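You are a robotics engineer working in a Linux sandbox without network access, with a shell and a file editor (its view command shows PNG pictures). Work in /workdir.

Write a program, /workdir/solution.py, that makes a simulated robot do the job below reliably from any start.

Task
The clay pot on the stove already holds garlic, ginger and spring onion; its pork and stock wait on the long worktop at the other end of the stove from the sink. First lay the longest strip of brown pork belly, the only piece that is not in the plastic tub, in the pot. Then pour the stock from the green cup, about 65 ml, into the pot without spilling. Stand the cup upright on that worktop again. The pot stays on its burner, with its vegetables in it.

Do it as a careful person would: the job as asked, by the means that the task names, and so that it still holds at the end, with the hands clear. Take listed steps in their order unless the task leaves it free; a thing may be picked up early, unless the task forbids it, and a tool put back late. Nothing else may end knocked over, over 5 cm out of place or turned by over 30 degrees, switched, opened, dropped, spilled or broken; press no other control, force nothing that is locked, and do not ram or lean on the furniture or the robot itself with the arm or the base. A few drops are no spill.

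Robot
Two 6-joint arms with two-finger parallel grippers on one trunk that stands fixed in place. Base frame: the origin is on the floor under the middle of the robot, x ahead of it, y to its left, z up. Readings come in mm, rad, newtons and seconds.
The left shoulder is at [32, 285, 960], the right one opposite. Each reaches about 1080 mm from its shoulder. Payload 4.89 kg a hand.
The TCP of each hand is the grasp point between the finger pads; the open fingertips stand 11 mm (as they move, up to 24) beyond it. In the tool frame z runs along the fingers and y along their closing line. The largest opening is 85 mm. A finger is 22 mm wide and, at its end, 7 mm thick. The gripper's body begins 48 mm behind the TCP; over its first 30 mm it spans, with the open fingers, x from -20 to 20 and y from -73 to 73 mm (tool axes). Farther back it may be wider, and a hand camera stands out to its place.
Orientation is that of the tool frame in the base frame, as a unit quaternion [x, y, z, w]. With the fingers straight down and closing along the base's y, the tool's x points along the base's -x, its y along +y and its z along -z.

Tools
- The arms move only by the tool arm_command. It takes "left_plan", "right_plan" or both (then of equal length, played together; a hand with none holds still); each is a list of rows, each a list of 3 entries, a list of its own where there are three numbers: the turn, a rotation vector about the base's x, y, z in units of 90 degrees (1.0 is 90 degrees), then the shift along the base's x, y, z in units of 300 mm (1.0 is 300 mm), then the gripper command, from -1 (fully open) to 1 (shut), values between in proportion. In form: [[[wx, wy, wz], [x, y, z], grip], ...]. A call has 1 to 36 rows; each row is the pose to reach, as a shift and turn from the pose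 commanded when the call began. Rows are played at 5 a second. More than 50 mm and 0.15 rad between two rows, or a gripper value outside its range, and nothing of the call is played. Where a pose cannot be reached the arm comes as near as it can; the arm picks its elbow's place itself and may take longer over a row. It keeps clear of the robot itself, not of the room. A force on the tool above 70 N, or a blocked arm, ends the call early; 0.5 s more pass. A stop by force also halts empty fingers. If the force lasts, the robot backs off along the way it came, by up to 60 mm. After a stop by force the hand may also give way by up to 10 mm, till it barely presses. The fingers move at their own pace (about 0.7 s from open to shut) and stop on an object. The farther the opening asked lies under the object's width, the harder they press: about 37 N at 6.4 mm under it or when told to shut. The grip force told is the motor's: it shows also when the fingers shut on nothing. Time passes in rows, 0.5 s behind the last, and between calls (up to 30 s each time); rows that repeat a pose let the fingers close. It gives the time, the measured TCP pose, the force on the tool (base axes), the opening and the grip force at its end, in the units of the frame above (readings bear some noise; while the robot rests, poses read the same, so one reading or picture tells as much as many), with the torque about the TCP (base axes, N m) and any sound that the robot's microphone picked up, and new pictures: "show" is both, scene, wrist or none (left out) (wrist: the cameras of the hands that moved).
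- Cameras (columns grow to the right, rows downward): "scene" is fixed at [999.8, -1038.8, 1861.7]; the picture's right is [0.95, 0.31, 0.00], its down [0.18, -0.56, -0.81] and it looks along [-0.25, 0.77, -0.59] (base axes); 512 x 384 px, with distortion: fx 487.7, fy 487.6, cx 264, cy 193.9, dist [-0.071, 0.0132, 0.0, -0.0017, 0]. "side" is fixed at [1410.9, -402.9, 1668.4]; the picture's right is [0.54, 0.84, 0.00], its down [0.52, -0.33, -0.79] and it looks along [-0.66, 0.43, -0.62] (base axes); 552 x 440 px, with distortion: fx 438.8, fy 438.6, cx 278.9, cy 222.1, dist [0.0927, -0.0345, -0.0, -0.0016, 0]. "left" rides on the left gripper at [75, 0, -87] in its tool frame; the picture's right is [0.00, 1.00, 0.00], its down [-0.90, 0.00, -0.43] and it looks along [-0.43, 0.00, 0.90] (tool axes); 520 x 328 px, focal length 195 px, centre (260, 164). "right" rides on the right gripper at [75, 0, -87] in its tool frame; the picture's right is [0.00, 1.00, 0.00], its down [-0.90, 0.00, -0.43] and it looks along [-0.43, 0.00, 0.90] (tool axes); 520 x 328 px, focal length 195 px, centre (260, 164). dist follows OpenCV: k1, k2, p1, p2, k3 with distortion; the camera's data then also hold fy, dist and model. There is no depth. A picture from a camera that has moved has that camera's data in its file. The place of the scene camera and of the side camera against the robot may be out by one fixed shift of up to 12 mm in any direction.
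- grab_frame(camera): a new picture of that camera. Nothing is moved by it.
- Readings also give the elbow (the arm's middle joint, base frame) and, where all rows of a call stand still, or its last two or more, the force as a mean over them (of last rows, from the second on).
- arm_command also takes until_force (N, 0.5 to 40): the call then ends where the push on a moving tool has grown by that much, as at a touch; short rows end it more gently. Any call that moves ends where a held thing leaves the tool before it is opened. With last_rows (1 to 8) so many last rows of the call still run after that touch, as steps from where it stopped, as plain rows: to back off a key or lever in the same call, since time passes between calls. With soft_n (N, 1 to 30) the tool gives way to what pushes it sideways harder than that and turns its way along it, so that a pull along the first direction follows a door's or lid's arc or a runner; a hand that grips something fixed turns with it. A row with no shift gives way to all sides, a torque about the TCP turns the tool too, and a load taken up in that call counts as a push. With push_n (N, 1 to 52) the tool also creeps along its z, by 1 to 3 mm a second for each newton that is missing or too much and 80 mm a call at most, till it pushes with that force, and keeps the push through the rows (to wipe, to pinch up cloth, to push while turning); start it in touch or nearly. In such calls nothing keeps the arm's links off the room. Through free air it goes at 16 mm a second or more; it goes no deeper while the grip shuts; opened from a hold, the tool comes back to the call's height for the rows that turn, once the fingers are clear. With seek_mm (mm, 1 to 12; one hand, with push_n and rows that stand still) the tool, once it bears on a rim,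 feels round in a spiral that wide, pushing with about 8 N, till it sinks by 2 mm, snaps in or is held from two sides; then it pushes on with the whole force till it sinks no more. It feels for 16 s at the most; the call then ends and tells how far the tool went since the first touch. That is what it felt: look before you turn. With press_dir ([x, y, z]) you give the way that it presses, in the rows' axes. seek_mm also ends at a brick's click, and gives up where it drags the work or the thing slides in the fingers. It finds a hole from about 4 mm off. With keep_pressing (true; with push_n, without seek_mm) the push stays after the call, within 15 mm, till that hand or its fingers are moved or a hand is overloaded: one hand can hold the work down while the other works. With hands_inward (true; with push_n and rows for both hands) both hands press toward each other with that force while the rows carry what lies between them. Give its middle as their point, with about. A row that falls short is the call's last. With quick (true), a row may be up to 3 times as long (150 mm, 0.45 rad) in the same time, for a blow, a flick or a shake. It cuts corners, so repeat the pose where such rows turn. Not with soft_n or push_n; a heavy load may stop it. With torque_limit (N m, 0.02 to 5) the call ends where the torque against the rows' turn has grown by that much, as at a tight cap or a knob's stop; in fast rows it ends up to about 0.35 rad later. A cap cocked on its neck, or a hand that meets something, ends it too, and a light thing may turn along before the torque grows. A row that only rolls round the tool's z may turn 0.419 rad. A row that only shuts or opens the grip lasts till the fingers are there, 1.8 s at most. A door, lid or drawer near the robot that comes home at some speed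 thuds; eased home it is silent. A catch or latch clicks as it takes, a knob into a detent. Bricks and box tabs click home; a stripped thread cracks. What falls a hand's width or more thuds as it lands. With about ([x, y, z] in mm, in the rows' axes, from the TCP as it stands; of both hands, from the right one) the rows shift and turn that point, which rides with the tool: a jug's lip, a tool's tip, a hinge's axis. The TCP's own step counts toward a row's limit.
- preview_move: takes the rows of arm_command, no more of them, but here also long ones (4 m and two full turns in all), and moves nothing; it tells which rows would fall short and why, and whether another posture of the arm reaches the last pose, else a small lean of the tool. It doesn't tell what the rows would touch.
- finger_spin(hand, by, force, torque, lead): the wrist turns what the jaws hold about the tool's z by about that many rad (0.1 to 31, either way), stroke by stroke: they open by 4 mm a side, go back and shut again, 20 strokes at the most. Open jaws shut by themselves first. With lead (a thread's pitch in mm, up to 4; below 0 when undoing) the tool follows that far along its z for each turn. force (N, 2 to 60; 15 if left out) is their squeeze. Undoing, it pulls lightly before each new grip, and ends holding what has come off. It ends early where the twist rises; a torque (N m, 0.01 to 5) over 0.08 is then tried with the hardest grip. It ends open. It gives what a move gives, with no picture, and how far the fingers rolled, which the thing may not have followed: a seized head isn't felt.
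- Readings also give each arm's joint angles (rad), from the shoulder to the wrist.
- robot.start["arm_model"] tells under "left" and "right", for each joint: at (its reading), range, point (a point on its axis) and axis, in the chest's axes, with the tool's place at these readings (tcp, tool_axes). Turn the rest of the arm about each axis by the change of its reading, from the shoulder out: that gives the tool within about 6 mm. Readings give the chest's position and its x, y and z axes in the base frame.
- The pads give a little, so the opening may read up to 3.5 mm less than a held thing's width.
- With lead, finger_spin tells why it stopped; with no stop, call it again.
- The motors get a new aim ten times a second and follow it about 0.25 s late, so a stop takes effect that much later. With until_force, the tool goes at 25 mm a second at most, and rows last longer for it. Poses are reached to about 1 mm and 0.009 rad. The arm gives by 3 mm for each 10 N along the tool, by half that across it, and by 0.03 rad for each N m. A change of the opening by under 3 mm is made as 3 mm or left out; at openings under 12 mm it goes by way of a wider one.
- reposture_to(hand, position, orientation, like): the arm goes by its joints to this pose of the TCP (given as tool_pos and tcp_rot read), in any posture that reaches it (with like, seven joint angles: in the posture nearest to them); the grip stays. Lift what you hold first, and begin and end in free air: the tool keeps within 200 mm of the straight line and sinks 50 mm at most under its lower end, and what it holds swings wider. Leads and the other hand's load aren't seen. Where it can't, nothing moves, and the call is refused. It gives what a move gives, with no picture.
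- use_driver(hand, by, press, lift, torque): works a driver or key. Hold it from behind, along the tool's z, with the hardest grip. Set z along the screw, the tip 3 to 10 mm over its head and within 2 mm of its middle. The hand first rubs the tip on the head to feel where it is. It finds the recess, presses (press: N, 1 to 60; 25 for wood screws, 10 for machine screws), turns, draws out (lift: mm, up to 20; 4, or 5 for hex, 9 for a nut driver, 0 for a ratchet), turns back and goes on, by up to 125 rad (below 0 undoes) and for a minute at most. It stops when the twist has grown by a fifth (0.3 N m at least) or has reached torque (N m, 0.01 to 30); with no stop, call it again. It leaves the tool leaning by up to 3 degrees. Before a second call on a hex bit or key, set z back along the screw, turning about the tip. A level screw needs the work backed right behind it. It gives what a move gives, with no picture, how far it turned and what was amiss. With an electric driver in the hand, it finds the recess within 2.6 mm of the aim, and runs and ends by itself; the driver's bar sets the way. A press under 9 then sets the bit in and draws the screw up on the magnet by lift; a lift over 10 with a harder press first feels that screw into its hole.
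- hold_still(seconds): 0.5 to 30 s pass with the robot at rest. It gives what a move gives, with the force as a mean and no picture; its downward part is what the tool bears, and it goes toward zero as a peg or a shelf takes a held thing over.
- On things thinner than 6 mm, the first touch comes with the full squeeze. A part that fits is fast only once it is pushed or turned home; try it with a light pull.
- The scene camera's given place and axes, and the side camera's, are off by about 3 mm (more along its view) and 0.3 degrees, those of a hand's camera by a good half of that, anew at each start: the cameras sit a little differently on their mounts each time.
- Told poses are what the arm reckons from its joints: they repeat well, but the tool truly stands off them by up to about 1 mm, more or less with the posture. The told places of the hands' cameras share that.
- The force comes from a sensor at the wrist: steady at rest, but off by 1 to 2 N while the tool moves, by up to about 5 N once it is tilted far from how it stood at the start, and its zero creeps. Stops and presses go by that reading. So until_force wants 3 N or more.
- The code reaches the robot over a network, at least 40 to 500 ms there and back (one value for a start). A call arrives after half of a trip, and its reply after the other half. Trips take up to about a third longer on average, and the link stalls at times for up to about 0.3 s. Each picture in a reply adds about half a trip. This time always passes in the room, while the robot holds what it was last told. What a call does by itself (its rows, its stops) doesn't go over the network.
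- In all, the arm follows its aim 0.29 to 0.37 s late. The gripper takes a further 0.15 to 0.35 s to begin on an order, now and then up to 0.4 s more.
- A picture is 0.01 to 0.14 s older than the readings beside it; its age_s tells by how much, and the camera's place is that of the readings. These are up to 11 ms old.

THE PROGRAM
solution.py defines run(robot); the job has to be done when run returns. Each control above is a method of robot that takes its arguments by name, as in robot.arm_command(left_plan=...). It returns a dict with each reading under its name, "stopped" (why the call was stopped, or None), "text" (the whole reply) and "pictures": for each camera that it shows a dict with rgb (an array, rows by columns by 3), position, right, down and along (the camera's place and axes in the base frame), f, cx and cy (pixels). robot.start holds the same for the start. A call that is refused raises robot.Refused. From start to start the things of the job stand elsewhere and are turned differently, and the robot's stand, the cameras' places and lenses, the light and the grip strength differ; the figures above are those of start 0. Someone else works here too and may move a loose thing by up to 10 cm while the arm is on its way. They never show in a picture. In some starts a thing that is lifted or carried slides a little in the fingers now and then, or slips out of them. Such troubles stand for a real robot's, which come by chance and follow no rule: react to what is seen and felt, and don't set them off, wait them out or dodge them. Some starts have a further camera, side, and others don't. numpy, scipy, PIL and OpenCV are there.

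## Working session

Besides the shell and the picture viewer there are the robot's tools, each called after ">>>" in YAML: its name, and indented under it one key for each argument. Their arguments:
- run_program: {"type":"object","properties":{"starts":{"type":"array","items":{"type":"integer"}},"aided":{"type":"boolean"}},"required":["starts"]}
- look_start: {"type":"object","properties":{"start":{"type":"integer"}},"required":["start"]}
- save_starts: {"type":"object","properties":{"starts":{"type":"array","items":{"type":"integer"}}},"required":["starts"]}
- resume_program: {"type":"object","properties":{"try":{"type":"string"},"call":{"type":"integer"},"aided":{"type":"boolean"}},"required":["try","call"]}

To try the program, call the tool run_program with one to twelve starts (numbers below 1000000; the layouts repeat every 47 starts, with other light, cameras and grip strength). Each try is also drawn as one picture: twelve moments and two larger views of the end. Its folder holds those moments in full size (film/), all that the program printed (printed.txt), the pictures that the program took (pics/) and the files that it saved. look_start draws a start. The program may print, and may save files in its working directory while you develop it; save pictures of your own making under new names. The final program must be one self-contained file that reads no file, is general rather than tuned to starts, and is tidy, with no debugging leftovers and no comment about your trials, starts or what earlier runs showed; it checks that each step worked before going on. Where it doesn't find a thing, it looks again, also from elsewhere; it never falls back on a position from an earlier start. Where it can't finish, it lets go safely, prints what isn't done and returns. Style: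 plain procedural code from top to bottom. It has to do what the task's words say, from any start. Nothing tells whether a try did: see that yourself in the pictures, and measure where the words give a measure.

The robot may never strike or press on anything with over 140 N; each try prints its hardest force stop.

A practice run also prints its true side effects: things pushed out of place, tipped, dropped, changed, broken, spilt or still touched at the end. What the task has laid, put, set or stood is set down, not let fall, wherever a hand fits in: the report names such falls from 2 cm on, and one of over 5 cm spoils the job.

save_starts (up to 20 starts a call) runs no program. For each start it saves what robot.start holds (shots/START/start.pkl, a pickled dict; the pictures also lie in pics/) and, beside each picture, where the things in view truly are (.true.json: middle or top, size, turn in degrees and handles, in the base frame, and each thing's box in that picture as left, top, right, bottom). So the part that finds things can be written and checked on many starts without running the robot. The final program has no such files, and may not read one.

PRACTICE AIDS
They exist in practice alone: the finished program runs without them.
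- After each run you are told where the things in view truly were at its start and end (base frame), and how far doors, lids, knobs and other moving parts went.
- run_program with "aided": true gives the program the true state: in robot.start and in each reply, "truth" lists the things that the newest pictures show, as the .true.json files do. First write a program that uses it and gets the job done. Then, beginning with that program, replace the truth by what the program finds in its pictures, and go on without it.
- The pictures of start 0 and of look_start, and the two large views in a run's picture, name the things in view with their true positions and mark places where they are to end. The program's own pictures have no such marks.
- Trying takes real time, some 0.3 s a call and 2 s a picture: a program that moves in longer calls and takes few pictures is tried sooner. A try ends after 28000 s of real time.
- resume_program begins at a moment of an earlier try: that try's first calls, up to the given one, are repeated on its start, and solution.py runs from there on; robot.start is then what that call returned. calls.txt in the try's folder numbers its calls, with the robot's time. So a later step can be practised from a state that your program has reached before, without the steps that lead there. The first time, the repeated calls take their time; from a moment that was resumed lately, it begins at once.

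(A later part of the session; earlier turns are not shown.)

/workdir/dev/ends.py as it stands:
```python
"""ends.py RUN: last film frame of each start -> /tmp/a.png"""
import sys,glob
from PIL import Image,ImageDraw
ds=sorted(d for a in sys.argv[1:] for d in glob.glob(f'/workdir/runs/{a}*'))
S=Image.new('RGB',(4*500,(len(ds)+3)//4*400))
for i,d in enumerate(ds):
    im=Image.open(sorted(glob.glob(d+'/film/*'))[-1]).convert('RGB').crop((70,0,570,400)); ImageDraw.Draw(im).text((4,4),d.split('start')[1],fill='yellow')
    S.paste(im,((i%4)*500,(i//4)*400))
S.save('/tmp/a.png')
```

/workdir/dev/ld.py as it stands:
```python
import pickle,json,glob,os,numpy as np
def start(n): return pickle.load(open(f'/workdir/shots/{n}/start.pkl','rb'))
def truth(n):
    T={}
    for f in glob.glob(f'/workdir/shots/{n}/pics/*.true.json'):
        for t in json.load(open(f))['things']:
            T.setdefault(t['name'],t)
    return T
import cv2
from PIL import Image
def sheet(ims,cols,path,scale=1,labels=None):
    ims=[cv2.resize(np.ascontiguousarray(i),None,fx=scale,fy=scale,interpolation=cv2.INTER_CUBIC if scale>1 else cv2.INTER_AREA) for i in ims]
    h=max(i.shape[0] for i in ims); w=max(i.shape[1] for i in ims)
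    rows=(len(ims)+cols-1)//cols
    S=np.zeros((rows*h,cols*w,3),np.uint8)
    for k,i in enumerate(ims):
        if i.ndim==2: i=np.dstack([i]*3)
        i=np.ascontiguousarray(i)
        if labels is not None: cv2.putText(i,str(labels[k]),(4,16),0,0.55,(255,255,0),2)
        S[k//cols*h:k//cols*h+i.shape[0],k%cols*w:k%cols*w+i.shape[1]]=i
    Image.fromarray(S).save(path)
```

```bash
cd /workdir/dev; python ends.py 039; cat ../runs/039_start1023/calls.txt | tr '\n' ';'
```

```text
1 4.9 s arm_command;2 8.8 s reposture_to;3 10.5 s arm_command;4 10.8 s grab_frame;5 15.4 s arm_command;6 15.6 s grab_frame;7 19.0 s reposture_to;8 21.2 s arm_command;9 21.4 s grab_frame;10 26.3 s reposture_to;11 28.6 s arm_command;12 28.9 s grab_frame;13 31.4 s arm_command;14 33.4 s arm_command;15 33.7 s grab_frame;16 36.6 s arm_command;17 36.8 s grab_frame;18 39.0 s arm_command;19 42.5 s arm_command;20 42.8 s grab_frame;21 45.7 s arm_command;22 52.0 s arm_command;23 52.3 s grab_frame;24 55.2 s arm_command;25 59.8 s arm_command;26 62.1 s arm_command;27 65.9 s arm_command;28 66.2 s grab_frame;29 73.9 s reposture_to;30 75.6 s arm_command;31 75.9 s grab_frame;32 80.2 s arm_command;33 80.4 s grab_frame;34 83.0 s arm_command;35 83.3 s grab_frame;36 85.4 s arm_command;37 89.0 s arm_command;38 89.2 s grab_frame;39 91.2 s arm_command;40 97.7 s arm_command;41 98.0 s grab_frame;42 105.3 s arm_command;43 109.4 s arm_command;
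```

View /tmp/a.png

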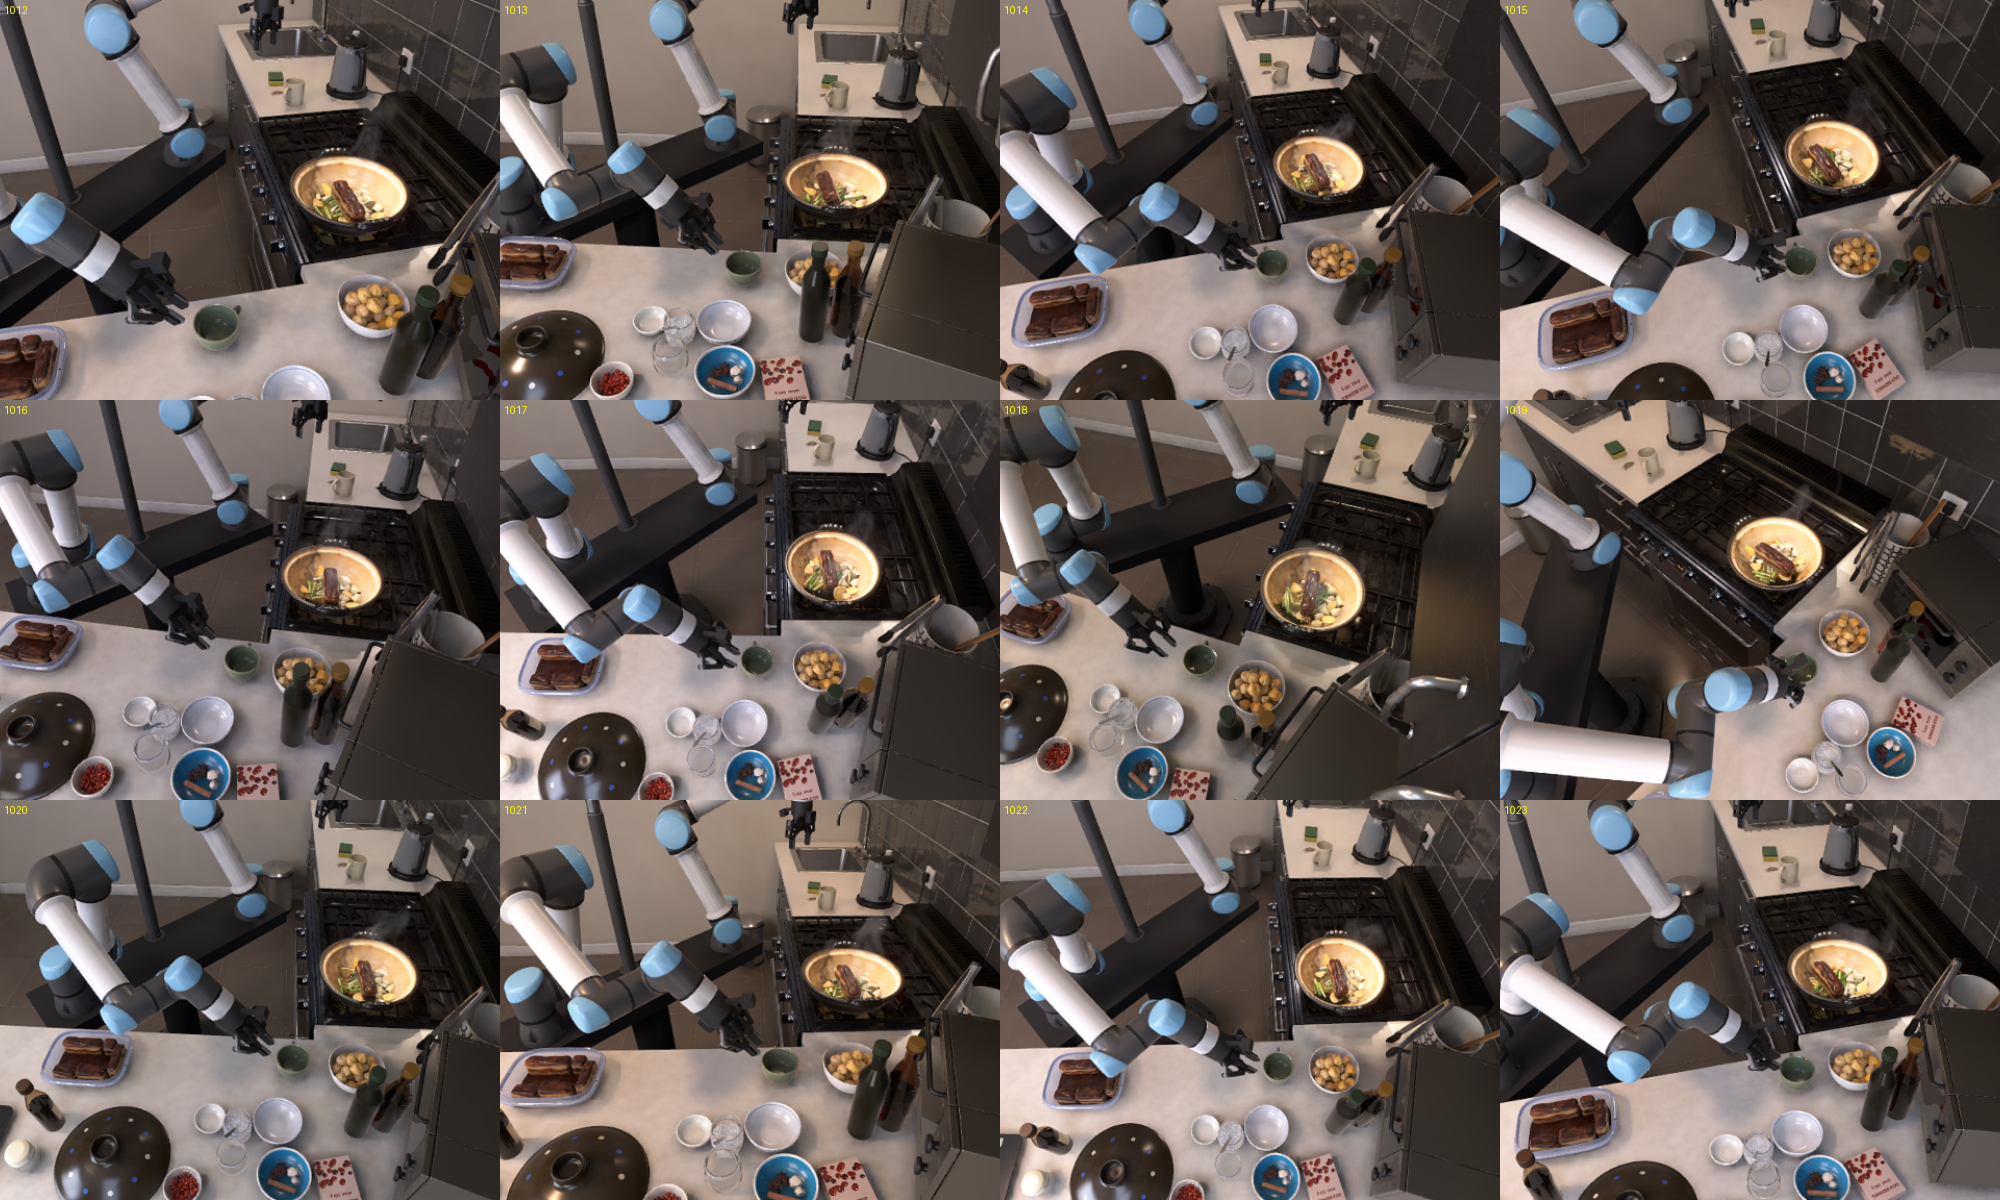

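```bash
cd /workdir/dev; cat > t42.py <<'E'
import sys,glob
from ld import sheet
import numpy as np
from PIL import Image
ims=[];lab=[]
for a in sys.argv[1:]:
    for d in sorted(glob.glob(f'/workdir/runs/{a}_*')):
        ims.append(np.array(Image.open(sorted(glob.glob(d+'/pics/*_right.png'))[-2]))[110:280,110:290,:3]); lab.append(d.split('start')[1])
sheet(ims,8,'/tmp/c.png',1,lab)
E
python t42.py 032 039; cat ../runs/032_start1005/calls.txt | cut -d' ' -f1,2,4 | tr '\n' ';'; cat ../runs/032_start1005/printed.txt; grep -l Setback ../runs/03[29]_*/printed.txt
```

```text
1 4.8 arm_command;2 8.6 reposture_to;3 10.3 arm_command;4 10.5 grab_frame;5 14.7 arm_command;6 14.8 grab_frame;7 18.6 arm_command;8 18.8 grab_frame;9 21.4 arm_command;10 21.6 grab_frame;11 23.6 arm_command;12 27.0 arm_command;13 27.2 grab_frame;14 29.9 arm_command;15 31.8 arm_command;16 33.0 hold_still;17 35.6 arm_command;18 38.7 arm_command;19 38.9 grab_frame;20 43.1 arm_command;21 43.3 grab_frame;22 47.1 arm_command;23 47.3 grab_frame;24 49.8 arm_command;25 50.0 grab_frame;26 52.0 arm_command;27 55.5 arm_command;28 55.6 grab_frame;29 58.4 arm_command;30 65.6 arm_command;31 65.8 grab_frame;32 68.6 arm_command;33 73.8 arm_command;34 76.0 arm_command;35 80.3 arm_command;36 80.5 grab_frame;37 84.9 arm_command;38 85.1 grab_frame;39 89.0 arm_command;40 89.2 grab_frame;41 91.7 arm_command;42 91.9 grab_frame;43 93.8 arm_command;44 97.3 arm_command;45 97.6 grab_frame;46 99.6 arm_command;47 106.0 arm_command;48 106.2 grab_frame;49 113.6 arm_command;50 117.2 arm_command;Setback: the load slipped out of the fingers
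Done.
../runs/032_start1003/printed.txt
../runs/032_start1005/printed.txt
```

View /tmp/c.png

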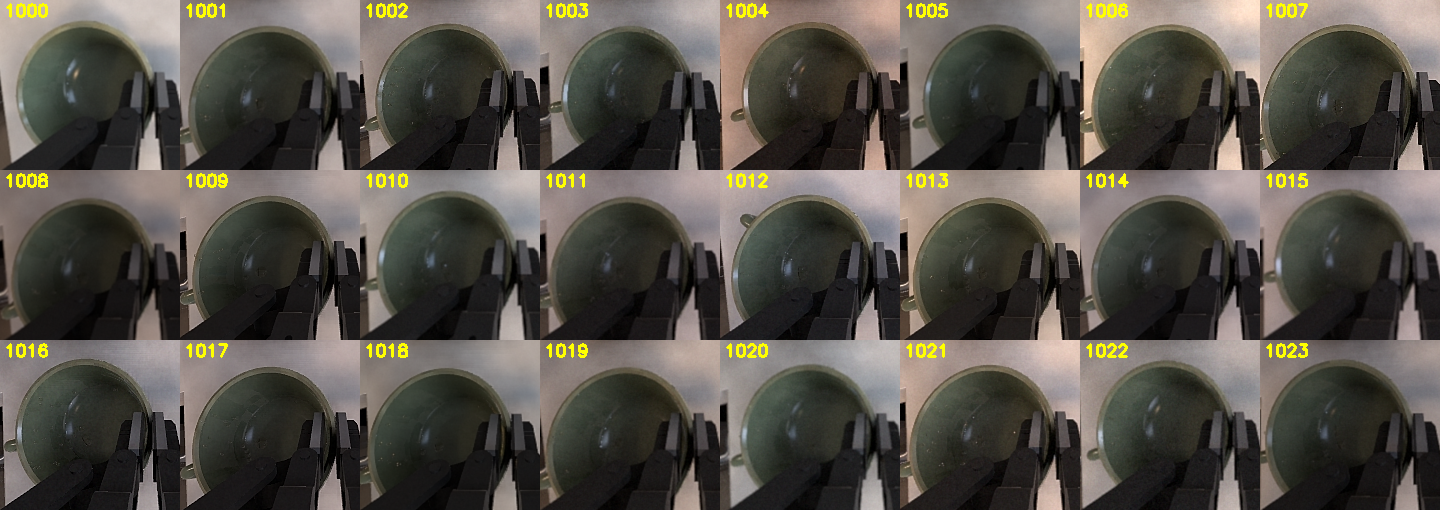

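>>> run_program:
  starts: [1024,1025,1026,1027,1028,1029,1030,1031,1032,1033,1034,1035]

```text
start 1024: the program ran to its end; ended at 83 s after 35 calls; force stops 0; side effects: none; picture: runs/040_start1024/film.png
truly, at the start (base frame, mm): long pork belly strip middle [743.0, -298.0, 934.0], turned -95.0 degrees; clay pot middle [813.0, 248.0, 993.0], turned -135.0 degrees; green cup middle [1044.0, -207.0, 935.0], turned 127.0 degrees; worktop top [686.0, -700.0, 910.0], turned -135.0 degrees; oven dial middle [510.0, 286.0, 866.0], turned to 0.0 degrees (shut 0.0, open 270.0); rear left burner knob middle [413.0, 383.0, 866.0], turned to 0.0 degrees (shut 0.0, open 270.0)
truly, at the end (base frame, mm): long pork belly strip middle [815.0, 252.0, 980.0], turned -42.0 degrees; clay pot middle [813.0, 248.0, 993.0], turned -135.0 degrees; green cup middle [862.0, -111.0, 935.0], turned 132.0 degrees; small white bowl middle [958.0, -276.0, 931.0], turned -135.0 degrees; sugar jar middle [900.0, -357.0, 937.0], turned -135.0 degrees; sugar spoon middle [910.0, -376.0, 951.0], turned -70.0 degrees; peeled chestnut middle [958.0, -55.0, 952.0], turned 127.0 degrees; peeled chestnut middle [989.0, -74.0, 962.0], turned 118.0 degrees; peeled chestnut middle [955.0, -30.0, 963.0], turned 111.0 degrees; peeled chestnut middle [984.0, -52.0, 966.0], turned -140.0 degrees; peeled chestnut middle [983.0, -67.0, 944.0], turned -71.0 degrees; peeled chestnut middle [953.0, -36.0, 940.0], turned -118.0 degrees; sauce dish middle [836.0, -394.0, 923.0], turned -135.0 degrees; peeled chestnut middle [976.0, -18.0, 973.0], turned 46.0 degrees; peeled chestnut middle [990.0, -40.0, 948.0], turned 79.0 degrees; peeled chestnut middle [946.0, -7.0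, 944.0], turned 51.0 degrees
truly, parts that move: oven dial turns from 0 (shut) to 270 (open) degrees: 0 at the start, 0 to 0 on the way, 0 at the end; rear left burner knob turns from 0 (shut) to 270 (open) degrees: 0 at the start, 0 to 0 on the way, 0 at the end; front left burner knob turns from 0 (shut) to 270 (open) degrees: 0 at the start, 0 to 0 on the way, 0 at the end; cutlery drawer slides from 0 (shut) to 420 (open) mm: 0 at the start, 0 to 0 on the way, 0 at the end
Done.

start 1025: the program ran to its end; ended at 92 s after 35 calls; force stops 0; side effects: none; picture: runs/040_start1025/film.png
truly, at the start (base frame, mm): long pork belly strip middle [639.0, -244.0, 934.0], turned 67.0 degrees; clay pot middle [742.0, 248.0, 993.0], turned -135.0 degrees; green cup middle [973.0, -207.0, 935.0], turned 127.0 degrees; worktop top [615.0, -700.0, 910.0], turned -135.0 degrees; ginger slice middle [670.0, 301.0, 963.0], turned -146.0 degrees; garlic clove middle [672.0, 256.0, 954.0], turned 156.0 degrees; oven dial middle [439.0, 286.0, 866.0], turned to 0.0 degrees (shut 0.0, open 270.0); ginger slice middle [685.0, 234.0, 952.0], turned -135.0 degrees; spring onion piece middle [684.0, 288.0, 959.0], turned 50.0 degrees; rear right burner knob middle [536.0, 190.0, 866.0], turned to 0.0 degrees (shut 0.0, open 270.0); spring onion piece middle [700.0, 201.0, 954.0], turned -68.0 degrees; spring onion piece middle [700.0, 216.0, 955.0], turned -62.0 degrees; spring onion piece middle [706.0, 236.0, 956.0], turned 106.0 degrees; spring onion piece middle [698.0, 287.0, 953.0], turned -86.0 degrees; spring onion piece middle [709.0, 274.0, 952.0], turned 100.0 degrees; spring onion piece middle [717.0, 281.0, 952.0], turned 97.0 degrees
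truly, at the end (base frame, mm): long pork belly strip middle [738.0, 251.0, 981.0], turned 143.0 degrees; clay pot middle [742.0, 248.0, 993.0], turned -135.0 degrees; green cup middle [783.0, -117.0, 935.0], turned 138.0 degrees; small white bowl middle [887.0, -276.0, 931.0], turned -135.0 degrees; sugar jar middle [830.0, -357.0, 937.0], turned -135.0 degrees; sugar spoon middle [839.0, -376.0, 951.0], turned -70.0 degrees; peeled chestnut middle [888.0, -55.0, 952.0], turned 127.0 degrees; peeled chestnut middle [918.0, -74.0, 962.0], turned 118.0 degrees; peeled chestnut middle [884.0, -30.0, 963.0], turned 111.0 degrees; peeled chestnut middle [912.0, -67.0, 944.0], turned -71.0 degrees; peeled chestnut middle [913.0, -52.0, 966.0], turned -140.0 degrees; peeled chestnut middle [883.0, -36.0, 940.0], turned -118.0 degrees; sauce dish middle [766.0, -394.0, 923.0], turned -135.0 degrees; peeled chestnut middle [906.0, -18.0, 973.0], turned 46.0 degrees; peeled chestnut middle [919.0, -40.0, 948.0], turned 79.0 degrees; peeled chestnut middle [875.0, -7.0, 944.0], turned 51.0 degrees
truly, parts that move: oven dial turns from 0 (shut) to 270 (open) degrees: 0 at the start, 0 to 0 on the way, 0 at the end; rear right burner knob turns from 0 (shut) to 270 (open) degrees: 0 at the start, 0 to 0 on the way, 0 at the end; front left burner knob turns from 0 (shut) to 270 (open) degrees: 0 at the start, 0 to 0 on the way, 0 at the end; rear left burner knob turns from 0 (shut) to 270 (open) degrees: 0 at the start, 0 to 0 on the way, 0 at the end
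Done.

start 1026: the program ran to its end; ended at 89 s after 35 calls; force stops 0; side effects: none; picture: runs/040_start1026/film.png
truly, at the start (base frame, mm): long pork belly strip middle [658.0, -337.0, 934.0], turned 37.0 degrees; clay pot middle [742.0, 248.0, 993.0], turned -135.0 degrees; green cup middle [973.0, -207.0, 935.0], turned 127.0 degrees; worktop top [615.0, -700.0, 910.0], turned -135.0 degrees; garlic clove middle [672.0, 256.0, 954.0], turned 156.0 degrees; ginger slice middle [670.0, 301.0, 963.0], turned -146.0 degrees; ginger slice middle [685.0, 234.0, 952.0], turned -135.0 degrees; spring onion piece middle [684.0, 288.0, 959.0], turned 50.0 degrees; spring onion piece middle [700.0, 201.0, 954.0], turned -68.0 degrees; oven dial middle [439.0, 286.0, 866.0], turned to 0.0 degrees (shut 0.0, open 270.0); spring onion piece middle [700.0, 216.0, 955.0], turned -62.0 degrees; rear right burner knob middle [536.0, 190.0, 866.0], turned to 0.0 degrees (shut 0.0, open 270.0); spring onion piece middle [706.0, 236.0, 956.0], turned 106.0 degrees; spring onion piece middle [698.0, 287.0, 953.0], turned -86.0 degrees; spring onion piece middle [709.0, 274.0, 952.0], turned 100.0 degrees; spring onion piece middle [717.0, 281.0, 952.0], turned 97.0 degrees
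truly, at the end (base frame, mm): long pork belly strip middle [739.0, 248.0, 981.0], turned 142.0 degrees; clay pot middle [742.0, 248.0, 993.0], turned -135.0 degrees; green cup middle [799.0, -109.0, 935.0], turned 126.0 degrees; worktop top [615.0, -700.0, 910.0], turned -135.0 degrees; small white bowl middle [887.0, -276.0, 931.0], turned -135.0 degrees; sugar jar middle [830.0, -357.0, 937.0], turned -135.0 degrees; sugar spoon middle [839.0, -376.0, 951.0], turned -70.0 degrees; peeled chestnut middle [888.0, -55.0, 952.0], turned 127.0 degrees; peeled chestnut middle [918.0, -74.0, 962.0], turned 118.0 degrees; peeled chestnut middle [884.0, -30.0, 963.0], turned 111.0 degrees; peeled chestnut middle [913.0, -52.0, 966.0], turned -140.0 degrees; peeled chestnut middle [912.0, -67.0, 944.0], turned -71.0 degrees; peeled chestnut middle [883.0, -36.0, 940.0], turned -118.0 degrees; sauce dish middle [766.0, -394.0, 923.0], turned -135.0 degrees; peeled chestnut middle [906.0, -18.0, 973.0], turned 46.0 degrees; peeled chestnut middle [919.0, -40.0, 948.0], turned 79.0 degrees
truly, parts that move: oven dial turns from 0 (shut) to 270 (open) degrees: 0 at the start, 0 to 0 on the way, 0 at the end; rear right burner knob turns from 0 (shut) to 270 (open) degrees: 0 at the start, 0 to 0 on the way, 0 at the end; front left burner knob turns from 0 (shut) to 270 (open) degrees: 0 at the start, 0 to 0 on the way, 0 at the end; rear left burner knob turns from 0 (shut) to 270 (open) degrees: 0 at the start, 0 to 0 on the way, 0 at the end; cutlery drawer slides from 0 (shut) to 420 (open) mm: 0 at the start, 0 to 0 on the way, 0 at the end
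Done.

start 1027: the program ran to its end; ended at 102 s after 43 calls; force stops 0; side effects: none; picture: runs/040_start1027/film.png
truly, at the start (base frame, mm): long pork belly strip middle [601.0, -237.0, 934.0], turned 8.0 degrees; clay pot middle [743.0, 247.0, 993.0], turned -135.0 degrees; green cup middle [973.0, -207.0, 935.0], turned 127.0 degrees; worktop top [615.0, -700.0, 910.0], turned -135.0 degrees; garlic clove middle [672.0, 256.0, 954.0], turned 156.0 degrees; ginger slice middle [670.0, 301.0, 963.0], turned -146.0 degrees; ginger slice middle [685.0, 234.0, 952.0], turned -135.0 degrees; spring onion piece middle [684.0, 288.0, 959.0], turned 50.0 degrees; rear right burner knob middle [536.0, 189.0, 866.0], turned to 0.0 degrees (shut 0.0, open 270.0); oven dial middle [439.0, 286.0, 866.0], turned to 0.0 degrees (shut 0.0, open 270.0); spring onion piece middle [700.0, 201.0, 954.0], turned -68.0 degrees; spring onion piece middle [700.0, 216.0, 955.0], turned -62.0 degrees; spring onion piece middle [706.0, 235.0, 956.0], turned 106.0 degrees; spring onion piece middle [698.0, 287.0, 953.0], turned -86.0 degrees; spring onion piece middle [709.0, 274.0, 952.0], turned 100.0 degrees; spring onion piece middle [717.0, 281.0, 952.0], turned 97.0 degrees
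truly, at the end (base frame, mm): long pork belly strip middle [740.0, 247.0, 980.0], turned 136.0 degrees; clay pot middle [743.0, 247.0, 993.0], turned -135.0 degrees; green cup middle [778.0, -119.0, 935.0], turned 143.0 degrees; small white bowl middle [887.0, -276.0, 931.0], turned -135.0 degrees; sugar jar middle [829.0, -357.0, 937.0], turned -135.0 degrees; sugar spoon middle [839.0, -376.0, 951.0], turned -70.0 degrees; peeled chestnut middle [888.0, -55.0, 952.0], turned 127.0 degrees; peeled chestnut middle [918.0, -75.0, 962.0], turned 118.0 degrees; peeled chestnut middle [884.0, -30.0, 963.0], turned 111.0 degrees; peeled chestnut middle [912.0, -67.0, 944.0], turned -71.0 degrees; peeled chestnut middle [913.0, -52.0, 966.0], turned -140.0 degrees; peeled chestnut middle [883.0, -36.0, 940.0], turned -118.0 degrees; sauce dish middle [766.0, -394.0, 923.0], turned -135.0 degrees; peeled chestnut middle [906.0, -18.0, 973.0], turned 46.0 degrees; peeled chestnut middle [919.0, -40.0, 948.0], turned 79.0 degrees; peeled chestnut middle [875.0, -7.0, 944.0], turned 51.0 degrees
truly, parts that move: rear right burner knob turns from 0 (shut) to 270 (open) degrees: 0 at the start, 0 to 0 on the way, 0 at the end; oven dial turns from 0 (shut) to 270 (open) degrees: 0 at the start, 0 to 0 on the way, 0 at the end; front left burner knob turns from 0 (shut) to 270 (open) degrees: 0 at the start, 0 to 0 on the way, 0 at the end; rear left burner knob turns from 0 (shut) to 270 (open) degrees: 0 at the start, 0 to 0 on the way, 0 at the end; cutlery drawer slides from 0 (shut) to 420 (open) mm: 0 at the start, 0 to 0 on the way, 0 at the end
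Done.

start 1028: the program ran to its end; ended at 85 s after 35 calls; force stops 0; side effects: none; picture: runs/040_start1028/film.png
truly, at the start (base frame, mm): long pork belly strip middle [750.0, -198.0, 934.0], turned -85.0 degrees; clay pot middle [813.0, 318.0, 993.0], turned -135.0 degrees; green cup middle [1044.0, -136.0, 935.0], turned 127.0 degrees; worktop top [686.0, -629.0, 910.0], turned -135.0 degrees
truly, at the end (base frame, mm): long pork belly strip middle [789.0, 296.0, 980.0], turned -29.0 degrees; clay pot middle [813.0, 317.0, 993.0], turned -135.0 degrees; green cup middle [844.0, -52.0, 935.0], turned 140.0 degrees; worktop top [686.0, -629.0, 910.0], turned -135.0 degrees; small white bowl middle [958.0, -206.0, 931.0], turned -135.0 degrees; sugar jar middle [900.0, -286.0, 937.0], turned -135.0 degrees; sugar spoon middle [910.0, -306.0, 951.0], turned -70.0 degrees; peeled chestnut middle [958.0, 16.0, 952.0], turned 127.0 degrees; peeled chestnut middle [989.0, -4.0, 962.0], turned 118.0 degrees; sauce dish middle [836.0, -323.0, 923.0], turned -135.0 degrees; peeled chestnut middle [955.0, 41.0, 963.0], turned 111.0 degrees; peeled chestnut middle [983.0, 4.0, 944.0], turned -71.0 degrees; peeled chestnut middle [984.0, 19.0, 966.0], turned -140.0 degrees; peeled chestnut middle [953.0, 34.0, 940.0], turned -118.0 degrees; peeled chestnut middle [976.0, 52.0, 973.0], turned 46.0 degrees; peeled chestnut middle [990.0, 31.0, 948.0], turned 79.0 degrees
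truly, parts that move: front left burner knob turns from 0 (shut) to 270 (open) degrees: 0 at the start, 0 to 0 on the way, 0 at the end; rear left burner knob turns from 0 (shut) to 270 (open) degrees: 0 at the start, 0 to 0 on the way, 0 at the end
Done.

start 1029: the program ran to its end; ended at 90 s after 35 calls; force stops 0; side effects: none; picture: runs/040_start1029/film.png
truly, at the start (base frame, mm): long pork belly strip middle [755.0, -126.0, 934.0], turned 43.0 degrees; clay pot middle [778.0, 283.0, 993.0], turned -135.0 degrees; green cup middle [1008.0, -171.0, 935.0], turned 127.0 degrees; worktop top [651.0, -665.0, 910.0], turned -135.0 degrees
truly, at the end (base frame, mm): long pork belly strip middle [759.0, 277.0, 987.0], turned 146.0 degrees; clay pot middle [778.0, 283.0, 993.0], turned -135.0 degrees; green cup middle [813.0, -88.0, 935.0], turned 140.0 degrees; small white bowl middle [923.0, -241.0, 931.0], turned -135.0 degrees; sugar jar middle [865.0, -322.0, 937.0], turned -135.0 degrees; sugar spoon middle [874.0, -341.0, 951.0], turned -70.0 degrees; peeled chestnut middle [923.0, -19.0, 952.0], turned 127.0 degrees; peeled chestnut middle [954.0, -39.0, 962.0], turned 118.0 degrees; peeled chestnut middle [919.0, 5.0, 963.0], turned 111.0 degrees; peeled chestnut middle [948.0, -32.0, 944.0], turned -71.0 degrees; peeled chestnut middle [949.0, -17.0, 966.0], turned -140.0 degrees; sauce dish middle [801.0, -359.0, 923.0], turned -135.0 degrees; peeled chestnut middle [918.0, -1.0, 940.0], turned -118.0 degrees; peeled chestnut middle [941.0, 17.0, 973.0], turned 46.0 degrees; peeled chestnut middle [954.0, -5.0, 948.0], turned 79.0 degrees; peeled chestnut middle [910.0, 29.0, 944.0], turned 51.0 degrees
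Done.

start 1030: the program ran to its end; ended at 86 s after 35 calls; force stops 0; side effects: none; picture: runs/040_start1030/film.png
truly, at the start (base frame, mm): long pork belly strip middle [755.0, -162.0, 934.0], turned 80.0 degrees; clay pot middle [778.0, 283.0, 993.0], turned -135.0 degrees; green cup middle [1008.0, -171.0, 935.0], turned 127.0 degrees; worktop top [651.0, -665.0, 910.0], turned -135.0 degrees
truly, at the end (base frame, mm): long pork belly strip middle [780.0, 281.0, 980.0], turned 130.0 degrees; clay pot middle [778.0, 283.0, 993.0], turned -135.0 degrees; green cup middle [818.0, -83.0, 935.0], turned 140.0 degrees; worktop top [651.0, -665.0, 910.0], turned -135.0 degrees; small white bowl middle [923.0, -241.0, 931.0], turned -135.0 degrees; sugar jar middle [865.0, -322.0, 937.0], turned -135.0 degrees; sugar spoon middle [874.0, -341.0, 951.0], turned -70.0 degrees; peeled chestnut middle [923.0, -19.0, 952.0], turned 127.0 degrees; peeled chestnut middle [954.0, -39.0, 962.0], turned 118.0 degrees; peeled chestnut middle [919.0, 5.0, 963.0], turned 111.0 degrees; peeled chestnut middle [948.0, -32.0, 944.0], turned -71.0 degrees; peeled chestnut middle [949.0, -17.0, 966.0], turned -140.0 degrees; peeled chestnut middle [918.0, -1.0, 940.0], turned -118.0 degrees; sauce dish middle [801.0, -359.0, 923.0], turned -135.0 degrees; peeled chestnut middle [941.0, 17.0, 973.0], turned 46.0 degrees; peeled chestnut middle [954.0, -5.0, 948.0], turned 79.0 degrees
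Done.

start 1031: the program ran to its end; ended at 91 s after 36 calls; force stops 0; side effects: none; picture: runs/040_start1031/film.png
truly, at the start (base frame, mm): long pork belly strip middle [651.0, -346.0, 934.0], turned 32.0 degrees; clay pot middle [778.0, 283.0, 993.0], turned -135.0 degrees; green cup middle [822.0, -80.0, 935.0], turned -35.0 degrees; worktop top [651.0, -665.0, 910.0], turned -135.0 degrees; pork belly cube middle [439.0, -442.0, 935.0], turned -130.0 degrees; narrow pork belly strip middle [493.0, -451.0, 935.0], turned -43.0 degrees; oven dial middle [474.0, 322.0, 866.0], turned to 0.0 degrees (shut 0.0, open 270.0); rear right burner knob middle [571.0, 225.0, 866.0], turned to 0.0 degrees (shut 0.0, open 270.0); garlic clove middle [707.0, 291.0, 954.0], turned 156.0 degrees; ginger slice middle [706.0, 337.0, 963.0], turned -146.0 degrees; ginger slice middle [720.0, 269.0, 952.0], turned -135.0 degrees; spring onion piece middle [719.0, 323.0, 959.0], turned 50.0 degrees; spring onion piece middle [736.0, 237.0, 954.0], turned -68.0 degrees; spring onion piece middle [735.0, 252.0, 955.0], turned -62.0 degrees; red pork belly strip middle [383.0, -499.0, 936.0], turned -134.0 degrees; spring onion piece middle [741.0, 271.0, 956.0], turned 106.0 degrees
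truly, at the end (base frame, mm): long pork belly strip middle [774.0, 285.0, 981.0], turned 136.0 degrees; clay pot middle [778.0, 283.0, 993.0], turned -135.0 degrees; green cup middle [723.0, -202.0, 935.0], turned -117.0 degrees; sauce dish middle [801.0, -358.0, 923.0], turned -135.0 degrees; sugar jar middle [865.0, -322.0, 937.0], turned -135.0 degrees; sugar spoon middle [875.0, -341.0, 951.0], turned -70.0 degrees; small white bowl middle [923.0, -241.0, 931.0], turned -135.0 degrees; empty glass jar middle [915.0, -380.0, 939.0], turned -135.0 degrees; narrow pork belly strip middle [493.0, -451.0, 935.0], turned -43.0 degrees; pork belly cube middle [439.0, -442.0, 935.0], turned -130.0 degrees; goji berry dish middle [895.0, -505.0, 928.0], turned -135.0 degrees; star anise middle [1007.0, -308.0, 921.0], turned -135.0 degrees; star anise middle [1006.0, -330.0, 923.0], turned -116.0 degrees; thick pork belly piece middle [487.0, -524.0, 938.0], turned -135.0 degrees; clay pot lid middle [722.0, -595.0, 949.0], turned -135.0 degrees; star anise middle [1016.0, -315.0, 930.0], turned -102.0 degrees
truly, parts that move: oven dial turns from 0 (shut) to 270 (open) degrees: 0 at the start, 0 to 0 on the way, 0 at the end; rear right burner knob turns from 0 (shut) to 270 (open) degrees: 0 at the start, 0 to 0 on the way, 0 at the end; front left burner knob turns from 0 (shut) to 270 (open) degrees: 0 at the start, 0 to 0 on the way, 0 at the end; rear left burner knob turns from 0 (shut) to 270 (open) degrees: 0 at the start, 0 to 0 on the way, 0 at the end; cutlery drawer slides from 0 (shut) to 420 (open) mm: 0 at the start, 0 to 0 on the way, 0 at the end
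Done.

start 1032: the program ran to its end; ended at 94 s after 38 calls; force stops 0; side effects: none; picture: runs/040_start1032/film.png
truly, at the start (base frame, mm): long pork belly strip middle [650.0, -247.0, 934.0], turned -175.0 degrees; clay pot middle [778.0, 283.0, 993.0], turned -135.0 degrees; green cup middle [1008.0, -171.0, 935.0], turned 127.0 degrees; worktop top [651.0, -665.0, 910.0], turned -135.0 degrees
truly, at the end (base frame, mm): long pork belly strip middle [779.0, 285.0, 980.0], turned -41.0 degrees; clay pot middle [778.0, 283.0, 993.0], turned -135.0 degrees; green cup middle [805.0, -95.0, 935.0], turned 133.0 degrees; worktop top [651.0, -665.0, 910.0], turned -135.0 degrees; small white bowl middle [923.0, -241.0, 931.0], turned -135.0 degrees; sugar jar middle [865.0, -322.0, 937.0], turned -135.0 degrees; sugar spoon middle [875.0, -341.0, 951.0], turned -70.0 degrees; sauce dish middle [801.0, -358.0, 923.0], turned -135.0 degrees; peeled chestnut middle [923.0, -19.0, 952.0], turned 127.0 degrees; peeled chestnut middle [954.0, -39.0, 962.0], turned 118.0 degrees; peeled chestnut middle [919.0, 5.0, 963.0], turned 111.0 degrees; peeled chestnut middle [948.0, -31.0, 944.0], turned -71.0 degrees; peeled chestnut middle [949.0, -17.0, 966.0], turned -140.0 degrees; peeled chestnut middle [941.0, 17.0, 973.0], turned 46.0 degrees; empty glass jar middle [915.0, -380.0, 939.0], turned -135.0 degrees; peeled chestnut middle [954.0, -5.0, 948.0], turned 79.0 degrees
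truly, parts that move: cutlery drawer slides from 0 (shut) to 420 (open) mm: 0 at the start, 0 to 0 on the way, 0 at the end
Done.

start 1033: the program ran to its end; ended at 100 s after 43 calls; force stops 0; side effects: none; picture: runs/040_start1033/film.png
truly, at the start (base frame, mm): long pork belly strip middle [814.0, -195.0, 934.0], turned 50.0 degrees; clay pot middle [813.0, 318.0, 993.0], turned -135.0 degrees; green cup middle [1044.0, -136.0, 935.0], turned 127.0 degrees; worktop top [686.0, -629.0, 910.0], turned -135.0 degrees
truly, at the end (base frame, mm): long pork belly strip middle [798.0, 305.0, 980.0], turned 143.0 degrees; clay pot middle [813.0, 317.0, 993.0], turned -135.0 degrees; green cup middle [855.0, -44.0, 935.0], turned 131.0 degrees; worktop top [686.0, -629.0, 910.0], turned -135.0 degrees; small white bowl middle [958.0, -206.0, 931.0], turned -135.0 degrees; sugar jar middle [900.0, -286.0, 937.0], turned -135.0 degrees; sugar spoon middle [910.0, -306.0, 951.0], turned -70.0 degrees; peeled chestnut middle [958.0, 16.0, 952.0], turned 127.0 degrees; peeled chestnut middle [989.0, -4.0, 962.0], turned 118.0 degrees; peeled chestnut middle [955.0, 41.0, 963.0], turned 111.0 degrees; peeled chestnut middle [983.0, 4.0, 944.0], turned -71.0 degrees; peeled chestnut middle [984.0, 19.0, 966.0], turned -140.0 degrees; peeled chestnut middle [953.0, 35.0, 940.0], turned -118.0 degrees; sauce dish middle [836.0, -323.0, 923.0], turned -135.0 degrees; peeled chestnut middle [976.0, 52.0, 973.0], turned 46.0 degrees; peeled chestnut middle [990.0, 31.0, 948.0], turned 79.0 degrees
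Done.

start 1034: the program ran to its end; ended at 89 s after 35 calls; force stops 0; side effects: none; picture: runs/040_start1034/film.png
truly, at the start (base frame, mm): long pork belly strip middle [692.0, -145.0, 934.0], turned 60.0 degrees; clay pot middle [743.0, 247.0, 993.0], turned -135.0 degrees; green cup middle [973.0, -207.0, 935.0], turned 127.0 degrees; worktop top [615.0, -700.0, 910.0], turned -135.0 degrees; pork belly cube middle [404.0, -477.0, 935.0], turned -130.0 degrees; narrow pork belly strip middle [458.0, -486.0, 935.0], turned -43.0 degrees
truly, at the end (base frame, mm): long pork belly strip middle [739.0, 249.0, 981.0], turned 144.0 degrees; clay pot middle [743.0, 247.0, 993.0], turned -135.0 degrees; green cup middle [796.0, -109.0, 935.0], turned 127.0 degrees; small white bowl middle [887.0, -276.0, 931.0], turned -135.0 degrees; sugar jar middle [829.0, -357.0, 937.0], turned -135.0 degrees; sugar spoon middle [839.0, -376.0, 951.0], turned -70.0 degrees; peeled chestnut middle [888.0, -55.0, 952.0], turned 127.0 degrees; peeled chestnut middle [918.0, -75.0, 962.0], turned 118.0 degrees; peeled chestnut middle [884.0, -30.0, 963.0], turned 111.0 degrees; peeled chestnut middle [913.0, -52.0, 966.0], turned -140.0 degrees; peeled chestnut middle [912.0, -67.0, 944.0], turned -71.0 degrees; peeled chestnut middle [883.0, -36.0, 940.0], turned -118.0 degrees; sauce dish middle [766.0, -394.0, 923.0], turned -135.0 degrees; peeled chestnut middle [906.0, -18.0, 973.0], turned 46.0 degrees; peeled chestnut middle [919.0, -40.0, 948.0], turned 79.0 degrees; peeled chestnut middle [875.0, -7.0, 944.0], turned 51.0 degrees
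Done.

start 1035: the program ran to its end; ended at 94 s after 36 calls; force stops 0; side effects: none; picture: runs/040_start1035/film.png
truly, at the start (base frame, mm): long pork belly strip middle [821.0, -167.0, 934.0], turned -153.0 degrees; clay pot middle [813.0, 318.0, 993.0], turned -135.0 degrees; green cup middle [1044.0, -136.0, 935.0], turned 127.0 degrees; worktop top [686.0, -629.0, 910.0], turned -135.0 degrees; ginger slice middle [741.0, 372.0, 963.0], turned -146.0 degrees; oven dial middle [510.0, 357.0, 866.0], turned to 0.0 degrees (shut 0.0, open 270.0); spring onion piece middle [755.0, 359.0, 959.0], turned 50.0 degrees; garlic clove middle [743.0, 327.0, 954.0], turned 156.0 degrees; rear left burner knob middle [413.0, 454.0, 866.0], turned to 0.0 degrees (shut 0.0, open 270.0); ginger slice middle [756.0, 304.0, 952.0], turned -135.0 degrees; spring onion piece middle [769.0, 357.0, 953.0], turned -86.0 degrees; rear right burner knob middle [607.0, 260.0, 866.0], turned to 0.0 degrees (shut 0.0, open 270.0); spring onion piece middle [776.0, 306.0, 956.0], turned 106.0 degrees; spring onion piece middle [771.0, 287.0, 955.0], turned -62.0 degrees; spring onion piece middle [780.0, 344.0, 952.0], turned 100.0 degrees; spring onion piece middle [771.0, 272.0, 954.0], turned -68.0 degrees
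truly, at the end (base frame, mm): long pork belly strip middle [798.0, 293.0, 983.0], turned -36.0 degrees; clay pot middle [813.0, 317.0, 993.0], turned -135.0 degrees; green cup middle [852.0, -45.0, 935.0], turned 132.0 degrees; small white bowl middle [958.0, -206.0, 931.0], turned -135.0 degrees; sugar jar middle [900.0, -286.0, 937.0], turned -135.0 degrees; sugar spoon middle [910.0, -306.0, 951.0], turned -70.0 degrees; peeled chestnut middle [958.0, 16.0, 952.0], turned 127.0 degrees; peeled chestnut middle [989.0, -4.0, 962.0], turned 118.0 degrees; peeled chestnut middle [955.0, 41.0, 963.0], turned 111.0 degrees; peeled chestnut middle [983.0, 4.0, 944.0], turned -71.0 degrees; peeled chestnut middle [984.0, 19.0, 966.0], turned -140.0 degrees; peeled chestnut middle [953.0, 34.0, 940.0], turned -118.0 degrees; sauce dish middle [836.0, -323.0, 923.0], turned -135.0 degrees; peeled chestnut middle [976.0, 52.0, 973.0], turned 46.0 degrees; peeled chestnut middle [990.0, 31.0, 948.0], turned 79.0 degrees; peeled chestnut middle [946.0, 64.0, 944.0], turned 51.0 degrees
truly, parts that move: oven dial turns from 0 (shut) to 270 (open) degrees: 0 at the start, 0 to 0 on the way, 0 at the end; rear left burner knob turns from 0 (shut) to 270 (open) degrees: 0 at the start, 0 to 0 on the way, 0 at the end; rear right burner knob turns from 0 (shut) to 270 (open) degrees: 0 at the start, 0 to 0 on the way, 0 at the end; front left burner knob turns from 0 (shut) to 270 (open) degrees: 0 at the start, 0 to 0 on the way, 0 at the end
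Done.
```

```bash
cd /workdir/dev; python ends.py 040; python t42.py 040; python -c "
from PIL import Image
a=Image.open('/tmp/a.png'); c=Image.open('/tmp/c.png')
s=Image.new('RGB',(a.width,a.height+c.height)); s.paste(a,(0,0)); s.paste(c,(0,a.height)); s.save('/tmp/d.png')"
```

```text
(no output)
```

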